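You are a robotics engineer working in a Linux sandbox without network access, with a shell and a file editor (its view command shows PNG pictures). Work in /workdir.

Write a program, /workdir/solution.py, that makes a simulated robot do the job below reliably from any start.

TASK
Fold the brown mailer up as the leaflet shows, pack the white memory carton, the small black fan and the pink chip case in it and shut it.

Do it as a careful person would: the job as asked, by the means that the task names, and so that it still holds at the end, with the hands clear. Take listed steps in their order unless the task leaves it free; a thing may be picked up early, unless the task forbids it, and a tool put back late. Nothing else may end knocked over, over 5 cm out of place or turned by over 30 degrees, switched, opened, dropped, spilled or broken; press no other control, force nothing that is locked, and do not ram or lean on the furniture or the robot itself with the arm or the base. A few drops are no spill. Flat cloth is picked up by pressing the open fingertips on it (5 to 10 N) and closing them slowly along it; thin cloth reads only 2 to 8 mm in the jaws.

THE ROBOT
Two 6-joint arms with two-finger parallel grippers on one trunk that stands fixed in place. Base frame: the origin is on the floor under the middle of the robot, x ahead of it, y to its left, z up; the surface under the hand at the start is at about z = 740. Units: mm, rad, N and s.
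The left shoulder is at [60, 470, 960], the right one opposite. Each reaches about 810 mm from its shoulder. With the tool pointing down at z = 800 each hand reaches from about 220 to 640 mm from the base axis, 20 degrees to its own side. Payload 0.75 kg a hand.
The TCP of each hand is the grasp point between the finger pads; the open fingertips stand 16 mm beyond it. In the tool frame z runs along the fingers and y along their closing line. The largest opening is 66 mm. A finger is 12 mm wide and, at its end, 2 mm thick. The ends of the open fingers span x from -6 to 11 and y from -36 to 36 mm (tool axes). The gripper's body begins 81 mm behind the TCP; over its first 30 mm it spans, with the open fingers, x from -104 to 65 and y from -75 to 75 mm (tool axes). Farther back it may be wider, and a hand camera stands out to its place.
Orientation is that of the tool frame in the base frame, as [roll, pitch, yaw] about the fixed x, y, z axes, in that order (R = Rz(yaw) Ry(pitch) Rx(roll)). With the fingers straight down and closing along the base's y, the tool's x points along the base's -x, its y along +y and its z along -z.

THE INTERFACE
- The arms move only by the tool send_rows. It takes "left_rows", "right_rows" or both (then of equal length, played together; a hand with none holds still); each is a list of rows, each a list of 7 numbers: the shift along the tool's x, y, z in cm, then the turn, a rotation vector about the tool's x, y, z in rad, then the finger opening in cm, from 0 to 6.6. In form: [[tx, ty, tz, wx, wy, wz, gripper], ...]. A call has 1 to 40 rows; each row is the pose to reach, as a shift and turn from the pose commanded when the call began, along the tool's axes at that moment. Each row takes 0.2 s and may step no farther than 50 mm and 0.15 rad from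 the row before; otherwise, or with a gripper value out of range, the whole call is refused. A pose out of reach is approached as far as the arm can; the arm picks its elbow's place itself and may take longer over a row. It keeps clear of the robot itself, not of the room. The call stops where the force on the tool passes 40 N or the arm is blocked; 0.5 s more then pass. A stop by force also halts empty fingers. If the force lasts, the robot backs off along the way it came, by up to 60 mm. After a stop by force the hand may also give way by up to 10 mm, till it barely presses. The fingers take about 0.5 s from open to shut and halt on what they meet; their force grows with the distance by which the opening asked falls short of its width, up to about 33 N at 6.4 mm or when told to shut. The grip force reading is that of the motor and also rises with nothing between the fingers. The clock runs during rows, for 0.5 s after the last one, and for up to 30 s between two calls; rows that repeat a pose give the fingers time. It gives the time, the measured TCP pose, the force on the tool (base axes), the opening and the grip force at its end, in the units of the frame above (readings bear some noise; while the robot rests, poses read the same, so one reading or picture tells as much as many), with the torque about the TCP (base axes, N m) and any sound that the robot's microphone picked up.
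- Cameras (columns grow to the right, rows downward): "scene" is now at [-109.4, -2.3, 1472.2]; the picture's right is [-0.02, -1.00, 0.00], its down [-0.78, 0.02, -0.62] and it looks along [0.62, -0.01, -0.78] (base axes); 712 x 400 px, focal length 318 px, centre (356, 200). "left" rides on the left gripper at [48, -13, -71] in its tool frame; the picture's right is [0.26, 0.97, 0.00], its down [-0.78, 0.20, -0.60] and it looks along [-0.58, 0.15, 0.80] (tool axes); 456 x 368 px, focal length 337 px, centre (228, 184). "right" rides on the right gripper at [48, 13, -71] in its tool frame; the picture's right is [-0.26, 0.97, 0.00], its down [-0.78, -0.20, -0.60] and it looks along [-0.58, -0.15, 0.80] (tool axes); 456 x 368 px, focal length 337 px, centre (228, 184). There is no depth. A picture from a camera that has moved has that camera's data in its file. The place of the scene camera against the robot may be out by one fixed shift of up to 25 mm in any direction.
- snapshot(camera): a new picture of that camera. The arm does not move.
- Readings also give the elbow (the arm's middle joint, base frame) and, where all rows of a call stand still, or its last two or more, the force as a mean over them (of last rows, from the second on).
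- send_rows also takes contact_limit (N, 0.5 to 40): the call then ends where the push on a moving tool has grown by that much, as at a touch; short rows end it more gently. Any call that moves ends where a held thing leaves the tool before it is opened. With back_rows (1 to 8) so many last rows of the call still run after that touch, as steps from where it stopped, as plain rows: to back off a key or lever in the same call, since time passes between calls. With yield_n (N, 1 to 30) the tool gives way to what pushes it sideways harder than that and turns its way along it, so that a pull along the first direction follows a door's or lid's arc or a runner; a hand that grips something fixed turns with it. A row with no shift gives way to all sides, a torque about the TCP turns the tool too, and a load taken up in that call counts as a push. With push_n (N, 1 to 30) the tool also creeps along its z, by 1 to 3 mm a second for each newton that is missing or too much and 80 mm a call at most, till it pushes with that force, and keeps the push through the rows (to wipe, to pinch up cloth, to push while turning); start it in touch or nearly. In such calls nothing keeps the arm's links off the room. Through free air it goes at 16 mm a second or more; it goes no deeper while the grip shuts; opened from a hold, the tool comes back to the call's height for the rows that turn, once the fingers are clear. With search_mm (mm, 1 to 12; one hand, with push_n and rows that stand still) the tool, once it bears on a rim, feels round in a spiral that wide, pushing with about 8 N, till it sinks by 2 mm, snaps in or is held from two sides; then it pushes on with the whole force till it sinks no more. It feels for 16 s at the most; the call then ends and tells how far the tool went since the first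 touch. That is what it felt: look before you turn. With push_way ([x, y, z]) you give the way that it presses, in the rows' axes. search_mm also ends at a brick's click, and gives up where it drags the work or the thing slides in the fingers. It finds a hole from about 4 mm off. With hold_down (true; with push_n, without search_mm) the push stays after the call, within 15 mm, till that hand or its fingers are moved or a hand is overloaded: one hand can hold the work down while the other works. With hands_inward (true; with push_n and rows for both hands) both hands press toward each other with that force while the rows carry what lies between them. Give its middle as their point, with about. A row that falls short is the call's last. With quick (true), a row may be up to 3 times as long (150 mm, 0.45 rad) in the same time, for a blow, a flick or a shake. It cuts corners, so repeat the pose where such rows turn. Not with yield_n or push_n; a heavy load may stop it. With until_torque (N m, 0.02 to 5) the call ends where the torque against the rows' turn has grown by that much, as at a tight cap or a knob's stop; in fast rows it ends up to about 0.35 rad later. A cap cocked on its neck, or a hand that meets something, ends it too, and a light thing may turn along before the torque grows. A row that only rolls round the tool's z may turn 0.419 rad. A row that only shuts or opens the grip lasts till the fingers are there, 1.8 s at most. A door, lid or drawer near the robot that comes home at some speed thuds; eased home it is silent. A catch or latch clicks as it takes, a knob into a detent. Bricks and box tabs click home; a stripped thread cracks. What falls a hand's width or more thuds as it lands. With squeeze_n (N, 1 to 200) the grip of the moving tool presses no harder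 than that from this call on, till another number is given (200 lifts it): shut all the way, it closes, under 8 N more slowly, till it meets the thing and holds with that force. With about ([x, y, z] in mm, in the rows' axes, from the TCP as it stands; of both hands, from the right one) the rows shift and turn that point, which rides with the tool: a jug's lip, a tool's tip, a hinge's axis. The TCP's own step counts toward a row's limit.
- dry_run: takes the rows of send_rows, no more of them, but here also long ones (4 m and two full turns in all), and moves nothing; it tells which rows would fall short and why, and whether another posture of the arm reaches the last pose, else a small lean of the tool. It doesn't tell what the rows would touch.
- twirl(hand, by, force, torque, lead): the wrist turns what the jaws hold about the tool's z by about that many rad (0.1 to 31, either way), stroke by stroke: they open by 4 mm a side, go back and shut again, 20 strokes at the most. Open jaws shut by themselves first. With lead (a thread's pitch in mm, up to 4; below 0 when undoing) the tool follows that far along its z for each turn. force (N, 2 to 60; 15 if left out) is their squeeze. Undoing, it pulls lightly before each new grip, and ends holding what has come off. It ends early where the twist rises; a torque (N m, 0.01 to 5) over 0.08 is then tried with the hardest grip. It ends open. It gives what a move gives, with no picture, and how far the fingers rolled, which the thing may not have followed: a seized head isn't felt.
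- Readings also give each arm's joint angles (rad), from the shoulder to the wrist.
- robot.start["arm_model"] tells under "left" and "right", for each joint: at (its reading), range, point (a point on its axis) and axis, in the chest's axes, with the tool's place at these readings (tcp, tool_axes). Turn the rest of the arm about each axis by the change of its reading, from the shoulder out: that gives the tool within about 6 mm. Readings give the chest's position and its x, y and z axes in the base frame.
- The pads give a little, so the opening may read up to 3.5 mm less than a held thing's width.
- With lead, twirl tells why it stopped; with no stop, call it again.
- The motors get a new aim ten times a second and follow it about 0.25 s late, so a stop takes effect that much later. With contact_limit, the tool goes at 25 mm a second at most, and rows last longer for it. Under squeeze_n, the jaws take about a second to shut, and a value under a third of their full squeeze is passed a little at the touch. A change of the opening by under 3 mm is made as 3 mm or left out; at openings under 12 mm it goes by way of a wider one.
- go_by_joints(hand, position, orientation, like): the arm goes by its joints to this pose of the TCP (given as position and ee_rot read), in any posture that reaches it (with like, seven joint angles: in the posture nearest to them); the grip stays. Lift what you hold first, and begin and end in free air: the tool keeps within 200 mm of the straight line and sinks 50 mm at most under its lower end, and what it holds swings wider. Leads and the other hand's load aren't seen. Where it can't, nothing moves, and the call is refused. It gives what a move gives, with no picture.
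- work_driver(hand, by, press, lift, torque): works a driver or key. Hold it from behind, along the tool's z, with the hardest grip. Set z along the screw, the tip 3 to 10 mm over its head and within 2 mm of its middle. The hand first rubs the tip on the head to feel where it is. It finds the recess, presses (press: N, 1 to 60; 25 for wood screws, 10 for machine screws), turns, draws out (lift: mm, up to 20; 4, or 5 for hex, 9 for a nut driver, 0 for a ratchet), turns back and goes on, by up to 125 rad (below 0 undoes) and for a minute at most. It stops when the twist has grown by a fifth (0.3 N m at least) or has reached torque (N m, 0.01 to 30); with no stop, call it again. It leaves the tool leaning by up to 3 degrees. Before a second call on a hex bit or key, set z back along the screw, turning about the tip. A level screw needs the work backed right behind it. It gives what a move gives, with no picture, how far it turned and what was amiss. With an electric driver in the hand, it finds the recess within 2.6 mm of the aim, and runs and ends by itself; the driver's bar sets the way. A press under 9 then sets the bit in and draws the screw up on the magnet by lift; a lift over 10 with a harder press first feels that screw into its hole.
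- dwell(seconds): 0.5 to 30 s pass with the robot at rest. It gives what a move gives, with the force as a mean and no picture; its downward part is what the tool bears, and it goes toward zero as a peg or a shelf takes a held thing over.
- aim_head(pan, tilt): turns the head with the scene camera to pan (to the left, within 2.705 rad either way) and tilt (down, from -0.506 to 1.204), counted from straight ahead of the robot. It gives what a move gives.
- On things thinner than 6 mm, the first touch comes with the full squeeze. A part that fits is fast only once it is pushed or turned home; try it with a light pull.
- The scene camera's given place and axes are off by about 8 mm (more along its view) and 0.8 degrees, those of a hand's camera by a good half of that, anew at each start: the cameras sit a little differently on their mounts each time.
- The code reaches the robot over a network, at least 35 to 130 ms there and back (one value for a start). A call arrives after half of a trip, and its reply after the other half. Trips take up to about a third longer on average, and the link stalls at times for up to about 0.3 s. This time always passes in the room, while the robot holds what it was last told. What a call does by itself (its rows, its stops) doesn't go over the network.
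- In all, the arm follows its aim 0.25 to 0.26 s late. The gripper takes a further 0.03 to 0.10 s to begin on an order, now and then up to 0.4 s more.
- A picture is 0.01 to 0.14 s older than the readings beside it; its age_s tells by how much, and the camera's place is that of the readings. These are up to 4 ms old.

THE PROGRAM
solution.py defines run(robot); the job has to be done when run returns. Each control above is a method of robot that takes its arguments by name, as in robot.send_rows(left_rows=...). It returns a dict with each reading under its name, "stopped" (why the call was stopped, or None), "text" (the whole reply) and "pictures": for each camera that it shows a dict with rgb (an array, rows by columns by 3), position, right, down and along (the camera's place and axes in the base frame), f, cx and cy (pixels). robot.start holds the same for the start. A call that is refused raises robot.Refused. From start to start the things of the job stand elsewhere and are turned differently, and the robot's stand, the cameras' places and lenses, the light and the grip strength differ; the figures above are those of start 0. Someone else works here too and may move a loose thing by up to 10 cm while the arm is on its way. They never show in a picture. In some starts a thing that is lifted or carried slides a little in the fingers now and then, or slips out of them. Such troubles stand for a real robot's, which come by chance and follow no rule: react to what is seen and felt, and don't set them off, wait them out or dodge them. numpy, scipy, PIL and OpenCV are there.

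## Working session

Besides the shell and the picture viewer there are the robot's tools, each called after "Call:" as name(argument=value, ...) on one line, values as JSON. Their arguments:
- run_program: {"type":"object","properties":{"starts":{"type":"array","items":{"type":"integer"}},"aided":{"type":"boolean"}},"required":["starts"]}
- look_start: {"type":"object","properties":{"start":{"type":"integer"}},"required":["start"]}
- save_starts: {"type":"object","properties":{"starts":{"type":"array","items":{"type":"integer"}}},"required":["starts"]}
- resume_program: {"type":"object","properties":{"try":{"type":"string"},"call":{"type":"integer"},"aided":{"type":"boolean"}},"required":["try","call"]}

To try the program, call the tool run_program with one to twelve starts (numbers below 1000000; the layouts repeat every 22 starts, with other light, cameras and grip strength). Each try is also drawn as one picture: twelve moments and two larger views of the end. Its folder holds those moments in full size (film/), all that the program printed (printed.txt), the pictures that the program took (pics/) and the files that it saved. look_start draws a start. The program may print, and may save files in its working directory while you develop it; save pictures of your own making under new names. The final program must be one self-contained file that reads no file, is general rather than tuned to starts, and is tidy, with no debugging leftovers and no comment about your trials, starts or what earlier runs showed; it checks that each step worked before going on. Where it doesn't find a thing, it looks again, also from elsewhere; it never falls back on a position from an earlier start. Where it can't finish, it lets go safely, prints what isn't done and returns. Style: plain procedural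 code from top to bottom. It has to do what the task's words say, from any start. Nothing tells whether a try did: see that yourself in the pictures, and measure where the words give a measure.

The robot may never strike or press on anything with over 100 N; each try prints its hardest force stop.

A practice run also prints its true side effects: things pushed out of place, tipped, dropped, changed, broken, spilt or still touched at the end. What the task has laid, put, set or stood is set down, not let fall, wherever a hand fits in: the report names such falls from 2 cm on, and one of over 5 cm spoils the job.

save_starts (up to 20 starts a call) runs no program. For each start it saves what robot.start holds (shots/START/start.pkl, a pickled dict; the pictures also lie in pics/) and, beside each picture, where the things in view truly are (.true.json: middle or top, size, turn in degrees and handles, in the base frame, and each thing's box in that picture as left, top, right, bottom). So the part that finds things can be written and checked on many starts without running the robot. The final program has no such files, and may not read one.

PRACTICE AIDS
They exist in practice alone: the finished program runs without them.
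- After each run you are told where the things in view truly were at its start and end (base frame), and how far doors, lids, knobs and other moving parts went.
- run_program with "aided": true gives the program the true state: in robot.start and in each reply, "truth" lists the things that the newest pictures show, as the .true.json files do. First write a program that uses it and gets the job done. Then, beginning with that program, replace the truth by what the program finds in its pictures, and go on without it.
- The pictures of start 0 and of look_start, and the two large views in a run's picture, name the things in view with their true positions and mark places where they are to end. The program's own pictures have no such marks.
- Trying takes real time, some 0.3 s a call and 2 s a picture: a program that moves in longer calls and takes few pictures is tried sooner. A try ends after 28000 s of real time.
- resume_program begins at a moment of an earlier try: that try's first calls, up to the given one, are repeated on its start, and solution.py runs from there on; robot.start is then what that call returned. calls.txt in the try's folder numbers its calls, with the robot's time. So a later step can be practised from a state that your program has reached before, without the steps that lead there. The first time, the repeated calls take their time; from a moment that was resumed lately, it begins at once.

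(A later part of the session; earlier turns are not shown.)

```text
truly, at the start (base frame, mm): brown mailer middle [373.0, 243.0, 741.0], turned -71.0 degrees; white memory carton middle [499.0, -107.0, 756.0], turned 80.0 degrees; brown mailer inside top [377.0, 244.0, 743.0], turned -71.0 degrees; small black fan middle [583.0, -122.0, 756.0], turned 84.0 degrees; pink chip case middle [419.0, -92.0, 756.0], turned 75.0 degrees; brown mailer back wall middle [459.0, 272.0, 741.0], turned to -0.0 degrees (shut 90.0, open 0.0); brown mailer left back ear middle [420.0, 386.0, 741.0], turned to 0.0 degrees (shut 90.0, open 0.0); brown mailer left outer wall middle [332.0, 366.0, 741.0], turned to -0.0 degrees (shut 90.0, open 0.0); brown mailer front wall middle [288.0, 214.0, 741.0], turned to 0.0 degrees (shut 90.0, open 0.0); brown mailer lid middle [544.0, 300.0, 741.0], turned to -0.0 degrees (shut 90.0, open 0.0); order board middle [499.0, -107.0, 744.0], turned 80.0 degrees; brown mailer left wall top middle [321.0, 399.0, 741.0], turned to 0.0 degrees (shut 90.0, open 0.0); brown mailer right back ear middle [496.0, 156.0, 741.0], turned to 0.0 degrees (shut 90.0, open 0.0); brown mailer right outer wall middle [415.0, 120.0, 741.0], turned to -0.0 degrees (shut 90.0, open 0.0); brown mailer right inner wall middle [437.0, 54.0, 741.0], turned to 0.0 degrees (shut 90.0, open 0.0); brown mailer left front ear middle [250.0, 330.0, 741.0], turned to -0.0 degrees (shut 90.0, open 0.0)
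truly, at the end (base frame, mm): brown mailer left wall top middle [396.0, 192.0, 805.0], turned to 81.0 degrees (shut 90.0, open 0.0); brown mailer right wall top middle [396.0, 2.0, 805.0], turned to 81.3 degrees (shut 90.0, open 0.0); brown mailer left outer wall middle [396.0, 195.0, 773.0], turned to 89.6 degrees (shut 90.0, open 0.0); brown mailer right outer wall middle [396.0, -2.0, 773.0], turned to 89.6 degrees (shut 90.0, open 0.0); brown mailer left lid wing middle [397.0, 182.0, 779.0], turned to 93.6 degrees (shut 90.0, open 0.0); brown mailer left inner wall middle [396.0, 188.0, 775.0], turned to 98.3 degrees (shut 90.0, open 0.0); brown mailer right lid wing middle [397.0, 11.0, 779.0], turned to 92.7 degrees (shut 90.0, open 0.0); brown mailer right inner wall middle [396.0, 5.0, 775.0], turned to 98.0 degrees (shut 90.0, open 0.0); order board middle [497.0, -120.0, 744.0], turned 84.0 degrees; brown mailer lid middle [396.0, 97.0, 802.0], turned to 91.1 degrees (shut 90.0, open 0.0); brown mailer front wall middle [337.0, 97.0, 773.0], turned to 89.3 degrees (shut 90.0, open 0.0); brown mailer tuck flap middle [340.0, 97.0, 772.0], turned to 88.5 degrees (shut 90.0, open 0.0); brown mailer back wall middle [454.0, 97.0, 773.0], turned to 91.1 degrees (shut 90.0, open 0.0); red thumb nut middle [578.0, -442.0, 850.0], turned -90.0 degrees; spacer sleeve middle [578.0, -442.0, 825.0], turned -90.0 degrees
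truly, parts that move: brown mailer back wall turns from 90 (shut) to 0 (open) degrees: -0 at the start, -0.1 to 162.7 on the way, 91.1 at the end; brown mailer left back ear turns from 90 (shut) to 0 (open) degrees: 0 at the start, -78.8 to 162.2 on the way, 89.5 at the end; brown mailer left outer wall turns from 90 (shut) to 0 (open) degrees: -0 at the start, -0.2 to 90.6 on the way, 89.6 at the end; brown mailer front wall turns from 90 (shut) to 0 (open) degrees: 0 at the start, 0 to 100 on the way, 89.3 at the end; brown mailer lid turns from 90 (shut) to 0 (open) degrees: -0 at the start, -59 to 92.5 on the way, 91.1 at the end; brown mailer left wall top turns from 90 (shut) to 0 (open) degrees: 0 at the start, -0.3 to 99 on the way, 81 at the end; brown mailer right back ear turns from 90 (shut) to 0 (open) degrees: 0 at the start, -45 to 154.8 on the way, 89.5 at the end; brown mailer right outer wall turns from 90 (shut) to 0 (open) degrees: -0 at the start, -1.8 to 90.5 on the way, 89.6 at the end
The mailer is folded, packed and shut.

start 39: the program ran to its end; ended at 996 s after 456 calls; force stops 0; side effects: none; picture: runs/079_start39/film.png
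truly, at the start (base frame, mm): brown mailer middle [273.0, 163.0, 741.0], turned -65.0 degrees; white memory carton middle [410.0, -237.0, 756.0], turned -112.0 degrees; brown mailer inside top [276.0, 165.0, 743.0], turned -65.0 degrees; small black fan middle [331.0, -206.0, 756.0], turned -108.0 degrees; pink chip case middle [486.0, -268.0, 756.0], turned -117.0 degrees; brown mailer right outer wall middle [327.0, 45.0, 741.0], turned to -0.0 degrees (shut 90.0, open 0.0); brown mailer right back ear middle [404.0, 90.0, 741.0], turned to 0.0 degrees (shut 90.0, open 0.0); brown mailer right wall top middle [341.0, 13.0, 741.0], turned to 0.0 degrees (shut 90.0, open 0.0); brown mailer back wall middle [355.0, 201.0, 741.0], turned to -0.0 degrees (shut 90.0, open 0.0); brown mailer right inner wall middle [356.0, -18.0, 741.0], turned to 0.0 degrees (shut 90.0, open 0.0); brown mailer right front ear middle [242.0, 16.0, 741.0], turned to -0.0 degrees (shut 90.0, open 0.0); brown mailer right lid wing middle [482.0, 138.0, 741.0], turned to 0.0 degrees (shut 90.0, open 0.0); brown mailer front wall middle [191.0, 126.0, 741.0], turned to 0.0 degrees (shut 90.0, open 0.0); brown mailer lid middle [436.0, 238.0, 741.0], turned to -0.0 degrees (shut 90.0, open 0.0); order board middle [410.0, -237.0, 744.0], turned -112.0 degrees; brown mailer left back ear middle [303.0, 310.0, 741.0], turned to 0.0 degrees (shut 90.0, open 0.0)
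truly, at the end (base frame, mm): brown mailer left wall top middle [414.0, 195.0, 805.0], turned to 80.7 degrees (shut 90.0, open 0.0); brown mailer right wall top middle [406.0, 5.0, 805.0], turned to 81.8 degrees (shut 90.0, open 0.0); brown mailer left outer wall middle [414.0, 199.0, 773.0], turned to 89.6 degrees (shut 90.0, open 0.0); brown mailer left lid wing middle [414.0, 186.0, 779.0], turned to 92.0 degrees (shut 90.0, open 0.0); brown mailer left inner wall middle [414.0, 191.0, 775.0], turned to 98.6 degrees (shut 90.0, open 0.0); brown mailer right outer wall middle [406.0, 2.0, 773.0], turned to 89.6 degrees (shut 90.0, open 0.0); brown mailer right lid wing middle [407.0, 14.0, 779.0], turned to 92.0 degrees (shut 90.0, open 0.0); brown mailer right inner wall middle [406.0, 9.0, 774.0], turned to 97.5 degrees (shut 90.0, open 0.0); order board middle [410.0, -237.0, 744.0], turned -112.0 degrees; brown mailer lid middle [410.0, 100.0, 802.0], turned to 91.1 degrees (shut 90.0, open 0.0); brown mailer front wall middle [351.0, 103.0, 773.0], turned to 89.2 degrees (shut 90.0, open 0.0); brown mailer tuck flap middle [354.0, 103.0, 772.0], turned to 88.5 degrees (shut 90.0, open 0.0); brown mailer back wall middle [468.0, 98.0, 773.0], turned to 91.2 degrees (shut 90.0, open 0.0); blue t-shirt middle [652.0, 458.0, 784.0], its own corners (two of the hem, then the upper outer ends) [[558.0, 450.0, 743.0], [662.0, 476.0, 742.0], [571.0, 333.0, 752.0], [584.0, 517.0, 741.0]], the middle of its top edge [761.0, 426.0, 744.0], 12% lying open
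truly, parts that move: brown mailer right outer wall turns from 90 (shut) to 0 (open) degrees: -0 at the start, -1.8 to 90.5 on the way, 89.6 at the end; brown mailer right back ear turns from 90 (shut) to 0 (open) degrees: 0 at the start, -78.8 to 154.1 on the way, 89.5 at the end; brown mailer right wall top turns from 90 (shut) to 0 (open) degrees: 0 at the start, -0.2 to 98 on the way, 81.8 at the end; brown mailer back wall turns from 90 (shut) to 0 (open) degrees: -0 at the start, -0.1 to 163 on the way, 91.2 at the end; brown mailer right inner wall turns from 90 (shut) to 0 (open) degrees: 0 at the start, 0 to 110.9 on the way, 97.5 at the end; brown mailer right front ear turns from 90 (shut) to 0 (open) degrees: -0 at the start, -0 to 163.7 on the way, 89.7 at the end; brown mailer right lid wing turns from 90 (shut) to 0 (open) degrees: 0 at the start, -15.5 to 154.8 on the way, 92 at the end; brown mailer front wall turns from 90 (shut) to 0 (open) degrees: 0 at the start, 0 to 100.4 on the way, 89.2 at the end
The mailer is folded, packed and shut.

start 40: the program ran to its end; ended at 1009 s after 456 calls; force stops 0; side effects: none; picture: runs/079_start40/film.png
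truly, at the start (base frame, mm): brown mailer middle [409.0, 205.0, 741.0], turned -88.0 degrees; white memory carton middle [503.0, -183.0, 756.0], turned -127.0 degrees; brown mailer inside top [413.0, 205.0, 743.0], turned -88.0 degrees; small black fan middle [435.0, -131.0, 756.0], turned -123.0 degrees; pink chip case middle [568.0, -233.0, 756.0], turned -132.0 degrees; brown mailer front wall middle [319.0, 202.0, 741.0], turned to 0.0 degrees (shut 90.0, open 0.0); brown mailer right outer wall middle [413.0, 75.0, 741.0], turned to -0.0 degrees (shut 90.0, open 0.0); brown mailer right front ear middle [324.0, 81.0, 741.0], turned to -0.0 degrees (shut 90.0, open 0.0); brown mailer back wall middle [500.0, 207.0, 741.0], turned to -0.0 degrees (shut 90.0, open 0.0); brown mailer right wall top middle [414.0, 40.0, 741.0], turned to 0.0 degrees (shut 90.0, open 0.0); brown mailer left front ear middle [317.0, 323.0, 741.0], turned to -0.0 degrees (shut 90.0, open 0.0); brown mailer left outer wall middle [406.0, 334.0, 741.0], turned to -0.0 degrees (shut 90.0, open 0.0); brown mailer right back ear middle [502.0, 86.0, 741.0], turned to 0.0 degrees (shut 90.0, open 0.0); brown mailer right inner wall middle [415.0, 5.0, 741.0], turned to 0.0 degrees (shut 90.0, open 0.0); order board middle [503.0, -183.0, 744.0], turned -127.0 degrees; brown mailer left back ear middle [495.0, 328.0, 741.0], turned to 0.0 degrees (shut 90.0, open 0.0)
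truly, at the end (base frame, mm): brown mailer right wall top middle [402.0, 6.0, 805.0], turned to 81.8 degrees (shut 90.0, open 0.0); brown mailer left wall top middle [403.0, 196.0, 805.0], turned to 80.6 degrees (shut 90.0, open 0.0); brown mailer right outer wall middle [402.0, 3.0, 773.0], turned to 89.6 degrees (shut 90.0, open 0.0); brown mailer left outer wall middle [403.0, 200.0, 773.0], turned to 89.6 degrees (shut 90.0, open 0.0); brown mailer left lid wing middle [404.0, 188.0, 779.0], turned to 90.4 degrees (shut 90.0, open 0.0); brown mailer right inner wall middle [402.0, 10.0, 774.0], turned to 97.5 degrees (shut 90.0, open 0.0); brown mailer right lid wing middle [403.0, 16.0, 779.0], turned to 94.4 degrees (shut 90.0, open 0.0); brown mailer left inner wall middle [403.0, 193.0, 775.0], turned to 98.7 degrees (shut 90.0, open 0.0); order board middle [501.0, -188.0, 744.0], turned -125.0 degrees; brown mailer lid middle [403.0, 101.0, 802.0], turned to 91.1 degrees (shut 90.0, open 0.0); brown mailer front wall middle [343.0, 101.0, 773.0], turned to 89.2 degrees (shut 90.0, open 0.0); brown mailer tuck flap middle [346.0, 101.0, 772.0], turned to 88.5 degrees (shut 90.0, open 0.0); brown mailer back wall middle [461.0, 101.0, 773.0], turned to 91.2 degrees (shut 90.0, open 0.0); red thumb nut middle [578.0, -492.0, 850.0], turned -90.0 degrees; blue t-shirt middle [702.0, 508.0, 784.0], its own corners (two of the hem, then the upper outer ends) [[608.0, 500.0, 743.0], [712.0, 526.0, 742.0], [621.0, 383.0, 752.0], [634.0, 567.0, 741.0]], the middle of its top edge [811.0, 476.0, 744.0], 12% lying open
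truly, parts that move: brown mailer front wall turns from 90 (shut) to 0 (open) degrees: 0 at the start, 0 to 99.7 on the way, 89.2 at the end; brown mailer right outer wall turns from 90 (shut) to 0 (open) degrees: -0 at the start, -1.7 to 90.5 on the way, 89.6 at the end; brown mailer right front ear turns from 90 (shut) to 0 (open) degrees: -0 at the start, -0 to 163 on the way, 90 at the end; brown mailer back wall turns from 90 (shut) to 0 (open) degrees: -0 at the start, -0.1 to 163 on the way, 91.2 at the end; brown mailer right wall top turns from 90 (shut) to 0 (open) degrees: 0 at the start, -0.2 to 98.4 on the way, 81.8 at the end; brown mailer left front ear turns from 90 (shut) to 0 (open) degrees: -0 at the start, -0.3 to 168 on the way, 89.6 at the end; brown mailer left outer wall turns from 90 (shut) to 0 (open) degrees: -0 at the start, -0 to 90.5 on the way, 89.6 at the end; brown mailer right back ear turns from 90 (shut) to 0 (open) degrees: 0 at the start, -45.1 to 157 on the way, 90 at the end
The mailer is folded, packed and shut.

start 41: the program ran to its end; ended at 1205 s after 528 calls; force stops 0; side effects: none; picture: runs/079_start41/film.png
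truly, at the start (base frame, mm): brown mailer middle [248.0, 62.0, 741.0], turned -102.0 degrees; white memory carton middle [438.0, -331.0, 756.0], turned -119.0 degrees; brown mailer inside top [251.0, 61.0, 743.0], turned -102.0 degrees; small black fan middle [364.0, -290.0, 756.0], turned -115.0 degrees; pink chip case middle [510.0, -371.0, 756.0], turned -124.0 degrees; order board middle [438.0, -331.0, 744.0], turned -119.0 degrees; brown mailer back wall middle [336.0, 43.0, 741.0], turned to -0.0 degrees (shut 90.0, open 0.0); brown mailer right back ear middle [310.0, -75.0, 741.0], turned to 0.0 degrees (shut 90.0, open 0.0); slotted guard middle [528.0, -700.0, 835.0], turned -90.0 degrees; brown mailer right outer wall middle [221.0, -66.0, 741.0], turned to -0.0 degrees (shut 90.0, open 0.0); brown mailer right wall top middle [214.0, -100.0, 741.0], turned to 0.0 degrees (shut 90.0, open 0.0); regulator board middle [528.0, -700.0, 819.0], turned -90.0 degrees; brown mailer lid middle [423.0, 25.0, 741.0], turned to -0.0 degrees (shut 90.0, open 0.0); brown mailer right lid wing middle [401.0, -83.0, 741.0], turned to 0.0 degrees (shut 90.0, open 0.0); brown mailer right inner wall middle [207.0, -133.0, 741.0], turned to 0.0 degrees (shut 90.0, open 0.0); brown mailer left back ear middle [360.0, 162.0, 741.0], turned to 0.0 degrees (shut 90.0, open 0.0)
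truly, at the end (base frame, mm): brown mailer middle [485.0, 137.0, 741.0], turned -103.0 degrees; white memory carton middle [471.0, 78.0, 751.0], turned 174.0 degrees; brown mailer inside top [489.0, 136.0, 743.0], turned -103.0 degrees; small black fan middle [495.0, 196.0, 751.0], turned 73.0 degrees; pink chip case middle [482.0, 133.0, 751.0], turned 167.0 degrees; brown mailer tuck flap middle [425.0, 151.0, 870.0], turned to 42.1 degrees (shut 90.0, open 0.0); order board middle [438.0, -331.0, 744.0], turned -119.0 degrees; brown mailer left lid wing middle [502.0, 223.0, 820.0], turned to 89.0 degrees (shut 90.0, open 0.0); brown mailer left wall top middle [506.0, 230.0, 805.0], turned to 81.3 degrees (shut 90.0, open 0.0); brown mailer front wall middle [428.0, 150.0, 773.0], turned to 90.5 degrees (shut 90.0, open 0.0); brown mailer left outer wall middle [507.0, 233.0, 773.0], turned to 89.6 degrees (shut 90.0, open 0.0); brown mailer left inner wall middle [505.0, 226.0, 775.0], turned to 97.9 degrees (shut 90.0, open 0.0); brown mailer lid middle [497.0, 134.0, 839.0], turned to 52.5 degrees (shut 90.0, open 0.0); brown mailer right lid wing middle [464.0, 53.0, 820.0], turned to 90.6 degrees (shut 90.0, open 0.0); brown mailer right wall top middle [464.0, 44.0, 805.0], turned to 81.2 degrees (shut 90.0, open 0.0); red thumb nut middle [528.0, -642.0, 850.0], turned -90.0 degrees
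truly, parts that move: brown mailer back wall turns from 90 (shut) to 0 (open) degrees: -0 at the start, -0 to 162.9 on the way, 91 at the end; brown mailer right back ear turns from 90 (shut) to 0 (open) degrees: 0 at the start, -78.8 to 155.8 on the way, 89.5 at the end; brown mailer right outer wall turns from 90 (shut) to 0 (open) degrees: -0 at the start, -1.7 to 90.5 on the way, 89.6 at the end; brown mailer right wall top turns from 90 (shut) to 0 (open) degrees: 0 at the start, -0.1 to 98.7 on the way, 81.2 at the end; brown mailer lid turns from 90 (shut) to 0 (open) degrees: -0 at the start, -59.5 to 91 on the way, 52.5 at the end; brown mailer right lid wing turns from 90 (shut) to 0 (open) degrees: 0 at the start, -13.8 to 154.9 on the way, 90.6 at the end; brown mailer right inner wall turns from 90 (shut) to 0 (open) degrees: 0 at the start, 0 to 111.1 on the way, 98.1 at the end; brown mailer left back ear turns from 90 (shut) to 0 (open) degrees: 0 at the start, -78.8 to 161.5 on the way, 89.5 at the end
Stopped: the lid does not shut. Not done: shutting the lid.
```

```bash
cd /workdir; P="STOP|GIVEUP" H=4 ./s 079 1
```

```text
== 079_start23
483 END t 1041.2 Ro=90 Rf=90 fw=89 Rt=81 Ri=98 Rb=90 bw=91 Lo=90 Rw=93 lid=91 Li=99 Lt=80 Lb=90 Lw=94 tk=88 Lf=90
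== 079_start28
463 END t 1041.4 Ri=98 fw=89 Lf=90 Rt=81 Lo=90 Rf=90 bw=91 Ro=90 Lt=81 Li=98 Lb=90 Lw=92 lid=91 tk=88 Rw=95 Rb=90
== 079_start29
246 STOP roll_side:10  4 (left hand): the held thing left the tool; the commanded pose is now the  []
424 END t 968.8 bw=91 Rb=90 Ro=90 lid=91 Rw=91 Rt=82 Ri=97 Lb=90 fw=89 Rf=90 tk=88 Lo=90 Li=99 Lw=93 Lt=80 Lf=90
== 079_start31
89 STOP stand_lid_up:12  9 (right hand): 40N
436 END t 942.8 bw=91 Ri=98 lid=91 Rb=90 Lb=90 Rt=82 Ro=90 Lo=90 fw=89 Rw=94 Lt=81 Li=98 Lw=93 Rf=90 Lf=90 tk=88
== 079_start34
66 STOP crack_lid:7  9 (right hand): 40N
536 GIVEUP the lid does not shut ['shut', 'attempts']
542 END t 1224.2 Ro=90 Rf=90 fw=91 Rt=82 Ri=98 Rb=90 bw=91 Lo=90 Li=98 Lt=82 Lb=90 Lw=92 lid=52 tk=41 Rw=89 Lf=90
== 079_start35
269 STOP roll_side:10  3 (left hand): the held thing left the tool; the commanded pose is now the  []
450 END t 958.5 bw=91 Rb=90 Ro=90 lid=91 Rw=93 Rt=81 fw=89 Lb=90 Ri=98 Lo=90 Lf=90 Lt=82 Li=97 Lw=94 tk=89 Rf=90
== 079_start36
274 STOP roll_side:10  4 (left hand): the held thing left the tool; the commanded pose is now the  []
459 GIVEUP the mailer does not look as it should ['shut', 'fold_tuck', 'look', 'attempts']
466 END t 999.5 Rf=90 fw=90 Ro=90 Rt=82 Ri=98 Rb=90 bw=90 Lf=90 Lo=90 Lt=81 Li=98 Lb=90 Lw=89 lid=2 tk=-0 Rw=92
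== 079_start37
192 GIVEUP the front and back walls do not stay up ['fold_walls', 'attempts']
198 END t 412.0 fw=24 Ro=-0 Ri=-0 Rf=0 bw=19 Rt=0 Rb=1 Lo=0 Lb=0 Li=-0 Lt=0 Lw=1 lid=59 tk=-26 Rw=-1 Lf=0
== 079_start38
284 STOP roll_side:10  4 (left hand): the held thing left the tool; the commanded pose is now the  []
468 END t 1056.1 bw=91 Lb=90 Lo=90 fw=89 lid=91 Lt=81 Rb=90 Ro=90 Ri=98 Lf=90 Li=98 Rf=90 Rt=81 Lw=94 tk=88 Rw=93
== 079_start39
456 END t 996.1 Ro=90 Rb=90 Rt=82 bw=91 Ri=98 Rf=90 Rw=92 fw=89 lid=91 Lb=90 Li=99 Lo=90 Lw=92 tk=88 Lt=81 Lf=90
== 079_start40
260 STOP roll_side:10  4 (left hand): the held thing left the tool; the commanded pose is now the  []
456 END t 1008.3 fw=89 Ro=90 Rf=90 bw=91 Rt=82 Lf=90 Lo=90 Rb=90 Ri=98 Lb=90 Lt=81 Li=99 Lw=90 lid=91 Rw=94 tk=88
== 079_start41
522 GIVEUP the lid does not shut ['shut', 'attempts']
528 END t 1204.4 bw=91 Rb=90 Ro=90 Rt=81 lid=52 Rw=91 Ri=98 Lb=90 Li=98 Lt=81 Lo=90 Lw=89 tk=42 Lf=90 fw=90 Rf=90
```

```bash
cd /workdir; cp -r src tmp/src_0045
n=$(grep -n "let_go_of_tuck" runs/079_start41/out.txt | tail -2 | head -1 | cut -d: -f2 | cut -d' ' -f1); W=140 X="XXX" ./o 079_start41 $((n-3)) $((n+45))
```

```text
400 LOOK 32 fold_wing:14 t937 (352,80,-4) was box-3,3,0,t0 lid=-4 Rw=90 | err   True 3s
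401 shut:10 l 122,67,204 g1.9/33 F-10,2,-2  box55,17,5,t1
402 let_go_of_tuck:1 l 69,44,203 g65.9/0 F0,-1,1 lid=-12 
403 let_go_of_tuck:2 l 73,100,259 g65.9/0 F0,-1,-4  
408 LOOK 33 let_go_of_tuck:3 t950 (409,93,1) was  lid=-13 | err   True 1s
409 hold_wall:6 r 0,-161,106 g55.9/0 F2,2,2  
410 hold_wall:7e1.2 r 0,-112,55 g55.9/0 F-6,-5,5  
411 hold_wall:8 r 1,-94,55 g55.9/0 F-4,-5,4  box-1,7,0,t0
412 hold_wall:10 r 1,-108,84 g55.9/0 F7,4,-5  
415 hold_wall:11e1.0 r 1,-95,78 g55.9/0 F1,1,3  
416 hold_wall:12 r -3,-100,55 g55.9/0 F-5,-4,4  box-1,4,0,t0
417 fold_tuck:6 l 87,84,265 g55.9/0 F-9,4,-2  box-1,4,0,t0
418 fold_tuck:7e0.8 l 85,30,199 g55.9/0 F-13,11,-4  box-1,4,0,t0
419 fold_tuck:8 l 84,29,199 g1.9/33 F-14,10,-0 tk=7 box3,4,0,t0
420 fold_tuck:10 l 82,30,175 g1.9/33 F-3,6,7 lid=-15 tk=101 box16,3,1,t0
421 fold_tuck:11 l -20,31,161 g1.9/33 F3,-1,3 lid=33 tk=50 box14,5,1,t2
422 fold_tuck:12 l -21,31,160 g40.0/0 F2,-1,2 lid=24 box14,5,1,t0
423 fold_tuck:13 l -65,30,165 g39.7/0 F3,-6,-6 lid=6 box14,5,1,t0
424 fold_tuck:14 l -66,29,240 g39.7/0 F0,-0,-5  box14,5,1,t0
427 LOOK 34 fold_tuck:15 t992 (425,103,2) was box14,5,1,t0 lid=6 tk=49 | err box-2,3,0,t0  True 2s
428 steer_lid:12 l 49,35,244 g53.7/0 F-9,9,-4  box-2,3,0,t0
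429 steer_lid:13e1.7 l 50,36,207 g53.7/0 F-11,9,-4  box-2,3,0,t0
430 steer_lid:14 l -20,34,84 g54.0/0 F4,-7,-1 lid=74 tk=65 box19,-1,-5,t0
431 steer_lid:16 l -25,34,84 g54.0/0 F-7,8,3 tk=60 box20,-1,-5,t0
432 steer_lid:17 l -30,34,89 g65.9/0 F-6,6,2 lid=71 tk=51 box18,-1,-5,t0
433 steer_lid:18 l -37,36,68 g65.6/0 F0,2,15 lid=87 tk=38 box18,-1,-4,t0
434 steer_lid:19 l -36,34,134 g65.9/0 F-0,0,-5 lid=50 tk=42 box16,0,-4,t0
435 leave_wall:1 r -19,-204,134 g55.9/0 F7,4,-5  box16,0,-4,t0
436 park:3 l -48,237,227 g65.9/0 F8,-2,2 lid=46 box16,0,-4,t0
440 LOOK 35 shut:22 t1020 (442,102,-2) was box16,0,-4,t0 lid=40 tk=53 bw=93 | err box-1,2,0,t0 lid-6 tk+11 True 3s
441 hold_wall:6 r 0,-163,105 g55.9/0 F0,0,2  box-1,2,0,t0
442 hold_wall:7e1.0 r 1,-113,55 g55.9/0 F-7,-6,4  box-1,2,0,t0
443 hold_wall:8 r 2,-94,55 g55.9/0 F-7,-7,5  box-1,8,0,t0
444 hold_wall:10 r 1,-107,84 g55.9/0 F7,6,-7  
445 hold_wall:11e0.6 r 0,-95,79 g55.9/0 F-6,-7,4  
446 hold_wall:12 r 2,-95,71 g55.9/0 F-6,-6,11  
447 steer_lid:12 l -21,36,195 g54.0/0 F-7,6,-2  
448 steer_lid:13e1.6 l -19,35,158 g54.0/0 F-8,6,-1  
```

```bash
cd /workdir; W=130 X="hold_wall:[6-9]|hold_wall:1[01]|park|leave_wall" ./o 079_start41 449 482; for d in runs/079*; do echo "== ${d##*t}"; grep -E "hold_wall:1[12]|fold_tuck:1[01] |steer_lid:14" $d/out.txt | head -5 | cut -d' ' -f2- | cut -c1-90 | sed 's/g[0-9.]*\/[0-9]* //' | tr '\n' '|'; echo; done
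```

```text
449 steer_lid:14 l -22,33,85 g54.3/1 F4,-7,-2 lid=84 tk=51 box5,4,-3,t0
450 steer_lid:16 l -25,35,84 g54.0/0 F-7,6,2  box5,4,-3,t0
451 steer_lid:17 l -32,35,88 g65.9/0 F-9,7,1 lid=71 box5,4,-3,t0
452 steer_lid:18 l -36,36,67 g65.6/0 F1,2,14 lid=86 tk=42 box5,4,-3,t0
453 steer_lid:19 l -37,34,134 g65.9/0 F3,-3,-4 lid=50 box5,4,-3,t0
459 LOOK 36 shut:22 t1061 (447,110,-5) was box5,4,-3,t0 lid=48 tk=43 bw=92 | err box0,3,0,t0  True 3s
469 hold_wall:12 r -2,-100,56 g55.9/0 F-3,-3,3  box-1,3,0,t0
470 steer_lid:12 l -31,35,185 g54.0/0 F-7,8,-2  box-1,3,0,t0
471 steer_lid:13e1.2 l -30,35,148 g54.0/0 F-9,7,-0  box-1,3,0,t0
472 steer_lid:14 l -19,35,84 g54.0/0 F8,-7,-2 lid=80 tk=49 box15,3,-3,t0
473 steer_lid:16 l -24,35,83 g54.0/0 F-7,5,2  box16,3,-3,t0
474 steer_lid:17 l -31,35,89 g65.9/0 F-7,5,0 lid=71 box16,3,-3,t0
475 steer_lid:18 l -36,36,68 g65.6/0 F1,-0,15 lid=87 tk=38 fw=90 box16,3,-3,t0
476 steer_lid:19 l -37,34,134 g65.9/0 F1,-0,-6 lid=51 tk=41 box14,4,-3,t0
482 LOOK 37 shut:22 t1106 (462,117,-8) was box14,4,-3,t0 lid=50 tk=41 bw=91 | err box-1,2,0,t0  True 3s
== 23
hold_wall:11e0.7 r -0,-95,78 F-6,-6,4  |hold_wall:12 r -0,-95,70 F-5,-6,12  |fold_tuck:10 l 81,29,172 F-4,8,7 bw=90 lid=-22 tk=107 |fold_tuck:11 l -22,31,164 F-0,0,6 lid=31 tk=56 |steer_lid:14 l -23,34,84 F1,-5,-1 lid=72 tk=104 box2,2,-1,t0|
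== 28
hold_wall:11e0.9 r -1,-94,79 F-6,-5,5  |hold_wall:12 r 2,-96,71 F-5,-5,13  |fold_tuck:10 l 81,28,171 F-3,7,6 bw=89 lid=-22 tk=108 |fold_tuck:11 l -23,28,164 F-1,-0,7 lid=30 tk=56 |steer_lid:14 l -24,33,83 F2,-7,-0 lid=71 tk=104 |
== 29
hold_wall:11e0.6 r 1,-95,78 F-6,-5,5  |hold_wall:12 r 2,-95,72 F-4,-4,13  |fold_tuck:10 l 81,30,171 F-4,6,7 bw=90 lid=-22 tk=108 |fold_tuck:11 l -22,32,164 F0,-0,8 lid=30 tk=57 |steer_lid:14 l -23,34,86 F3,-7,-1 lid=68 tk=108 |
== 31
hold_wall:11e0.6 r -0,-95,79 F-6,-5,4  box2,1,0,t0|hold_wall:12 r 2,-95,72 F-6,-5,14  box2,1,0,t0|fold_tuck:10 l 81,29,173 F-4,6,7 bw=90 lid=-21 tk=107 box2,1,0,t0|fold_tuck:11 l -23,29,163 F-0,-1,7 lid=32 tk=54 box2,1,0,t0|steer_lid:14 l -22,33,85 F1,-5,1 lid=70 tk=109 box1,2,0,t0|
== 34
hold_wall:11e1.7 r 0,-95,80 F6,4,-6  box0,3,0,t0|hold_wall:12 r -4,-100,56 F-5,-5,4 lid=-12 box0,6,0,t0|fold_tuck:10 l 83,29,174 F-4,8,7 bw=90 lid=-16 tk=102 box14,5,0,t0|fold_tuck:11 l -20,32,159 F2,-1,3 lid=34 tk=50 box11,9,0,t0|steer_lid:14 l -19,34,86 F6,-7,-2 lid=73 tk=68 box20,-1,-4,t0|
== 35
hold_wall:11e0.8 r -1,-95,78 F0,-0,3  box-2,1,-1,t0|hold_wall:12 r -0,-96,72 F-5,-3,14  box-2,1,-1,t0|fold_tuck:10 l 80,29,170 F-4,7,5 bw=89 lid=-23 tk=108 box-2,1,-1,t0|fold_tuck:11 l -23,28,165 F0,-3,6 lid=28 tk=58 box-2,1,0,t0|steer_lid:14 l -23,34,86 F2,-5,-1 lid=69 tk=109 |
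== 36
hold_wall:11e1.6 r 1,-96,80 F4,3,-6  |hold_wall:12 r -3,-100,57 F-5,-6,4  box0,2,0,t0|fold_tuck:10 l 80,30,165 F-4,6,3 lid=17 tk=8 box236,3,0,t58|fold_tuck:11 l -23,33,157 F2,-4,1 lid=3 box157,5,1,t74|
== 37

== 38
hold_wall:11e0.6 r -0,-95,79 F-4,-2,3  box-3,1,-1,t0|hold_wall:12 r 0,-95,72 F-5,-5,14  box-3,1,-1,t0|fold_tuck:10 l 82,30,169 F-4,8,6 bw=89 lid=-24 tk=109 box-3,1,-1,t0|fold_tuck:11 l -20,31,165 F-2,0,9 lid=28 tk=59 box-3,1,-1,t0|steer_lid:14 l -24,33,86 F3,-6,0 lid=68 tk=110 box-2,3,-1,t0|
== 39
hold_wall:11e1.3 r -1,-95,80 F-1,-0,-4  box-2,-1,-1,t0|hold_wall:12 r 2,-95,71 F-5,-5,12  box-2,-1,-1,t0|fold_tuck:10 l 81,29,173 F-4,6,6 bw=89 lid=-21 tk=107 box-2,-1,-1,t0|fold_tuck:11 l -21,30,164 F-1,-0,7 lid=31 tk=56 box-2,-1,-1,t0|steer_lid:14 l -21,33,85 F5,-6,-1 lid=69 tk=102 box4,2,-4,t0|
== 40
hold_wall:11e0.7 r -0,-95,78 F-4,-3,3  |hold_wall:12 r 1,-95,71 F-4,-4,12  |fold_tuck:10 l 81,28,174 F-4,8,8 bw=89 lid=-19 tk=105 |fold_tuck:11 l -22,29,162 F1,-4,3 lid=32 tk=54 |steer_lid:14 l -24,33,85 F2,-7,-0 lid=70 tk=102 |
== 41
hold_wall:11e1.0 r 1,-95,78 F1,1,3  |hold_wall:12 r -3,-100,55 F-5,-4,4  box-1,4,0,t0|fold_tuck:10 l 82,30,175 F-3,6,7 lid=-15 tk=101 box16,3,1,t0|fold_tuck:11 l -20,31,161 F3,-1,3 lid=33 tk=50 box14,5,1,t2|steer_lid:14 l -20,34,84 F4,-7,-1 lid=74 tk=65 box19,-1,-5,t0|
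```

```bash
cd /workdir; W=125 X="park|XXX" ./o 079_start37 58 128 | grep -vE "hold_down:6 .*,(6[0-9]|7[0-9]) g"; echo; W=125 X=XXX ./o 079_start34 57 67 | grep -E "hold_down|crack"; W=125 X=XXX ./o 079_start31 82 90
```

```text
58 hold_down:6e1.5 r 61,24,16 g65.8/0 F-7,-12,3  
59 hold_down:6 r 60,22,7 g65.8/0 F-5,-12,24  
60 hold_down:6 r 60,22,7 g65.8/0 F1,2,18  
61 crack_lid:6 l 198,98,66 g65.8/0 F-8,5,2  
63 crack_lid:6e0.9 l 197,98,9 g65.8/0 F-8,5,2  
64 crack_lid:6 l 197,97,3 g65.2/0 F-11,6,10  
65 crack_lid:6 l 197,97,3 g65.8/0 F-3,2,1  
66 crack_lid:7 l 187,100,3 g66.1/0 F22,-0,-3  box-4,0,1,t0
67 crack_lid:8 l 156,99,77 g66.1/0 F14,3,1 Lw=8 lid=45 box-4,0,1,t0
68 crack_lid:9 l 167,98,119 g65.8/0 F-9,4,-1 Lw=0 lid=14 box-4,0,1,t0
69 crack_lid:10 r 11,-54,81 g65.8/0 F4,9,-4  box-4,0,1,t0
74 LOOK 3 crack_lid:11 t175 (289,138,-1) was box-4,0,1,t0 lid=14 bw=1 | err   True 2s
78 hold_down:6e0.9 r 63,-35,16 g65.8/0 F1,3,1  
79 hold_down:6 r 60,-39,7 g65.8/0 F-2,-6,22  
80 hold_down:6 r 60,-39,7 g65.8/0 F-1,-0,14  
81 stand_lid_up:8 l 204,105,81 g49.8/0 F-12,3,0  
82 stand_lid_up:9e1.8 l 204,104,18 g49.8/0 F2,0,2  
83 stand_lid_up:10 l 99,115,80 g50.1/1 F8,-3,-1 Lw=6 lid=88 
84 stand_lid_up:12 l 123,49,96 g49.8/0 F-6,5,-0 Lw=1 lid=80 box2,0,-2,t0
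85 stand_lid_up:13 l 124,49,97 g2.0/26 F-2,2,1 lid=91 box2,0,-1,t0
86 stand_lid_up:14 r 10,-116,82 g65.8/0 F4,6,-4  box1,-2,-1,t0
87 crease_front:5 l 235,41,97 g2.2/26 F-12,7,1 lid=87 box101,18,-13,t0
90 LOOK 4 crease_front:6 t211 (390,155,-15) was box-5,-7,1,t0 bw=2 lid=86 | err   True 1s
93 hold_down:6e1.2 r -80,-51,14 g0.0/20 F-1,-5,-1  
94 hold_down:6 r -81,-54,6 g0.0/20 F-1,-1,16  
95 hold_down:6 r -81,-54,6 g0.0/21 F0,10,10  
96 crease_front:8 l 35,53,251 g3.1/26 F15,-0,4 fw=56 bw=5 lid=29 box-27,-1,0,t57
97 crease_front:9w l 34,53,251 g3.1/26 F11,0,2  box-28,-1,0,t57
98 crease_front:10 r -111,-89,76 g0.0/21 F2,10,-4 fw=31 bw=1 lid=34 box-61,-9,0,t49
99 crease_front:11 l 122,49,96 g2.5/26 F8,-1,15 lid=86 box-7,-5,0,t0
102 LOOK 5 crease_front:12 t240 (381,152,-14) was box-7,-5,0,t0 fw=31 bw=1 lid=85 | err   True 3s
103 raise_back:1 l 107,69,97 g2.0/26 F12,-4,2 lid=90 box-9,4,6,t0
106 LOOK 6 raise_back:2 t246 (372,159,-9) was box5,-1,0,t0 bw=1 lid=89 | err   True 1s
109 hold_down:6e1.3 r -20,-45,14 g66.1/0 F1,5,-1  
110 hold_down:6 r -20,-51,6 g66.1/0 F-3,-7,22  
111 hold_down:6 r -20,-51,6 g66.1/0 F-2,-7,16  
112 raise_back:5 l 70,56,156 g8.7/26 F19,-0,7 bw=68 lid=26 tk=-20 box-2,1,1,t0
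113 raise_back:7 l 44,55,147 g12.0/26 F15,2,8 bw=63 lid=50 tk=-32 box-2,1,1,t0
114 raise_back:10 r -69,-170,138 g66.1/0 F5,9,-4 bw=41 lid=44 tk=-13 box-75,-11,3,t1
115 raise_back:11 l 20,50,133 g4.5/26 F12,-4,3 bw=31 lid=66 box-77,-11,3,t0
118 LOOK 7 raise_back:12 t268 (295,160,-5) was box-77,-11,3,t0 bw=34 lid=60 | err  lid-6 tk+11 True 4s
119 raise_back:1 l 173,50,131 g2.0/26 F-11,5,-1 lid=53 tk=-7 box40,12,-7,t0
121 LOOK 8 raise_back:2 t273 (335,169,-11) was box-33,4,-3,t0 bw=31 lid=50 | err  tk+4 True 1s
124 hold_down:6e0.5 r -20,-45,15 g66.1/0 F-1,-6,3  
125 hold_down:6 r -21,-48,6 g65.8/0 F0,-1,21  
126 hold_down:6 r -21,-48,6 g65.8/0 F1,3,15  
127 raise_back:5 l 68,54,153 g9.2/26 F16,-0,6 bw=58 lid=45 tk=-29 
128 raise_back:7 l 44,54,146 g10.6/26 F15,1,7 lid=58 tk=-35 

57 hold_down:6 r 62,26,72 g66.1/0 F-4,-9,3  
59 hold_down:6e1.4 r 61,25,15 g66.1/0 F4,6,-1  
60 hold_down:6 r 60,21,10 g66.1/0 F-5,-11,25  
61 hold_down:6 r 60,21,10 g66.1/0 F-1,-6,20  
62 crack_lid:6 l 196,98,64 g66.1/0 F-10,5,0  
63 crack_lid:6e1.3 l 197,98,9 g66.1/0 F2,-0,3  
64 crack_lid:6 l 195,99,2 g65.5/0 F-5,3,10  
65 crack_lid:6 l 195,99,2 g65.5/0 F-5,3,5  
66 STOP crack_lid:7 stopped in row 9 (right hand): the force on the tool passed its limit at 40 N (the reading []
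66 crack_lid:7 l 191,99,2 g66.1/0 F-6,4,0  
67 crack_lid:8 l 149,96,69 g66.1/0 F12,-2,-3 Lw=6 lid=36 box-17,-10,3,t0
83 hold_down:6e1.3 r 61,-33,17 g66.0/0 F-3,-4,2  
84 hold_down:6 r 60,-37,8 g66.0/0 F-0,-0,20  
85 hold_down:6 r 60,-37,8 g66.0/0 F-1,-2,13  
86 stand_lid_up:8 l 202,106,83 g49.9/0 F-11,4,-0  
87 stand_lid_up:9e1.9 l 201,106,17 g49.9/0 F-1,-0,4  
88 stand_lid_up:10 l 98,114,80 g50.4/1 F9,-1,-2 lid=89 Lw=6 
89 STOP stand_lid_up:12 stopped in row 9 (right hand): the force on the tool passed its limit at 40 N (the reading []
89 stand_lid_up:12 l 117,59,85 g50.2/1 F7,-4,-1 lid=84 Lw=1 box6,-1,-2,t0
90 stand_lid_up:13 l 117,62,86 g2.2/32 F6,-3,4 lid=88 box-6,-7,2,t0
```

```bash
cd /workdir; for d in runs/079* runs/072* runs/071*; do l=$(grep -E "raise_back:5 " $d/out.txt | head -1 | cut -d' ' -f4- | sed 's/box.*//'); m=$(grep -E "raise_back:7 " $d/out.txt | head -1 | cut -d' ' -f4- | sed 's/box.*//');  p=$(grep -E "stand_lid_up:1[23] l" $d/out.txt | grep -E "g[0-9]\.[0-9]/" | tail -1 | cut -d' ' -f4);  [ -n "$l" ] && echo "${d##*/} $p | $l| $m"; done | sed 's/_start/_/' | cut -c1-150
```

```text
079_23 126,49,96 | 66,58,151 g2.5/33 F16,2,5 bw=108 lid=-36 | 46,59,151 g2.2/33 F17,2,14 bw=116 Rw=-17 
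079_28 124,50,96 | 66,54,154 g2.8/33 F16,1,4 bw=104 lid=-30 | 45,54,152 g2.1/32 F17,0,14 bw=115 lid=-34 Rw=-23 
079_29 124,51,96 | 65,58,154 g2.7/33 F17,1,6 bw=105 lid=-30 | 45,58,151 g2.1/33 F17,2,12 bw=116 lid=-36 Rw=-21 
079_31 117,62,86 | 63,63,147 g2.9/33 F17,3,-2 bw=108 lid=-34 | 40,64,143 g2.6/33 F13,7,4 bw=120 lid=-38 Rw=-9 
079_34 126,51,95 | 66,61,152 g2.7/33 F15,5,5 bw=104 lid=-30 | 47,61,151 g2.2/33 F17,4,13 bw=114 lid=-34 Rw=-21 
079_35 123,49,95 | 64,55,152 g2.8/33 F17,0,5 bw=107 lid=-33 | 44,55,151 g2.3/33 F17,-0,13 bw=117 lid=-36 Rw=-28 
079_36 125,52,94 | 68,59,152 g2.7/32 F17,3,6 bw=102 lid=-27 | 45,59,149 g2.2/32 F17,2,10 bw=116 lid=-36 Rw=-14 
079_37 124,49,97 | 70,56,156 g8.7/26 F19,-0,7 bw=68 lid=26 tk=-20 | 44,55,147 g12.0/26 F15,2,8 bw=63 lid=50 tk=-32 
079_38 124,50,94 | 65,57,152 g3.0/30 F20,2,4 bw=104 lid=-29 | 47,57,155 g3.0/30 F19,3,14 fw=24 lid=-18 tk=-2 
079_39 125,49,98 | 67,55,158 g3.1/33 F11,2,4 bw=98 lid=-21 tk=-3 | 45,55,153 g2.2/33 F16,-1,14 bw=115 Rw=-16 lid=-35 
079_40 124,51,96 | 67,60,154 g2.9/32 F16,4,5 bw=104 lid=-29 | 46,60,151 g2.1/32 F18,4,13 bw=116 lid=-36 Rw=-22 
079_41 124,49,96 | 64,51,155 g2.7/33 F15,-2,5 bw=102 lid=-28 | 42,51,151 g2.2/33 F16,-3,13 bw=116 lid=-37 Rw=-14 
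072_1 124,50,95 | 67,59,154 g2.9/33 F14,4,4 bw=103 lid=-28 | 45,59,151 g2.1/33 F17,4,12 bw=116 lid=-36 Rw=-18 
072_13 125,52,95 | 66,54,160 g4.2/32 F13,0,4 bw=96 lid=-16 tk=-6 | 45,54,154 g2.2/33 F17,-1,14 bw=115 lid=-33 Rw=-25 tk=-1 
072_14 126,53,94 | 67,62,152 g2.9/31 F17,5,5 bw=103 lid=-28 | 48,62,150 g2.1/31 F18,5,14 bw=114 Rw=-14 lid=-34 
072_18 123,52,93 | 66,58,151 g3.2/27 F17,2,5 bw=104 lid=-29 tk=-3 | 44,58,149 g2.7/27 F15,3,10 bw=114 lid=-32 Rw=-21 
072_19 118,61,85 | 67,59,152 g2.7/30 F20,-1,-4 bw=101 lid=-27 Ro=2 | 45,61,149 g2.7/30 F16,3,3 bw=111 Rw=-7 
072_3 127,52,94 | 70,62,157 g5.1/22 F15,4,5 bw=92 lid=-10 tk=-8 | 47,62,148 g2.2/22 F16,4,12 bw=117 lid=-38 Rw=-14 tk=-1 
072_4 127,56,92 | 69,67,149 g2.5/33 F17,6,6 bw=105 lid=-33 | 48,67,145 g2.0/33 F16,8,12 bw=118 lid=-41 Rw=-11 
072_5 127,54,93 | 67,66,149 g2.5/33 F15,6,4 bw=108 lid=-35 | 48,67,148 g2.2/33 F17,8,12 bw=116 Rw=-21 
072_7 124,53,94 | 70,62,156 g4.1/25 F14,6,5 bw=95 lid=-17 tk=-5 | 47,63,150 g2.4/25 F18,5,12 bw=115 lid=-35 Rw=-16 tk=-1 
072_9 125,55,91 | 65,66,149 g2.5/33 F14,9,4 bw=107 lid=-34 | 45,66,146 g2.3/32 F13,11,13 bw=118 lid=-38 Rw=-8 
071_0 128,56,89 | 67,68,146 g2.5/33 F15,9,3 bw=107 lid=-35 | -71,-171,133 g65.8/0 F3,9,-3 Rw=-1 
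071_1 116,62,86 | 66,62,151 g2.9/33 F20,0,-3 bw=101 lid=-26 | -70,-169,131 g65.9/0 F4,8,-4 bw=68 lid=4 
071_10 123,54,92 | 70,64,154 g3.8/25 F14,6,3 bw=97 lid=-19 tk=-4 | -70,-171,131 g65.8/0 F3,8,-2 Rw=-1 
071_11 124,52,94 | 67,60,151 g2.8/33 F17,3,5 bw=105 lid=-30 | -69,-170,132 g66.0/0 F3,8,-4 Rw=-2 
071_13 124,52,94 | 66,60,150 g2.6/33 F16,3,5 bw=106 lid=-33 | -68,-170,135 g65.6/0 F3,9,-3 lid=-38 Rw=-4 
071_15 125,53,94 | 66,63,151 g2.7/33 F16,4,5 bw=106 lid=-33 | -69,-170,134 g65.9/0 F3,8,-3 lid=-42 Rw=-1 
071_17 124,53,96 | 66,61,152 g2.5/32 F15,4,4 bw=108 lid=-34 | -69,-169,134 g65.5/0 F2,8,-3 Rw=-6 
071_2 124,53,94 | 66,60,151 g2.8/33 F16,3,5 bw=106 lid=-32 | -68,-171,130 g65.5/0 F3,9,-2 Rw=-5 lid=-36 
071_3 126,53,92 | 69,65,154 g3.8/23 F13,7,4 bw=99 lid=-22 tk=-4 | -71,-172,133 g65.6/0 F3,5,-3 Rw=-2 
071_5 123,53,94 | 65,61,149 g2.5/33 F15,3,5 bw=107 lid=-34 | -70,-174,132 g65.8/0 F3,8,-3 Rw=-2 lid=-42 
071_7 124,52,92 | 67,61,151 g3.1/26 F18,2,4 bw=102 lid=-27 | -68,-170,134 g65.6/0 F2,8,-3 Rw=-1 
071_8 123,52,93 | 65,60,151 g3.0/28 F16,5,4 bw=104 lid=-30 | -70,-172,131 g66.0/0 F3,8,-3 Rw=-6 lid=-34 
```

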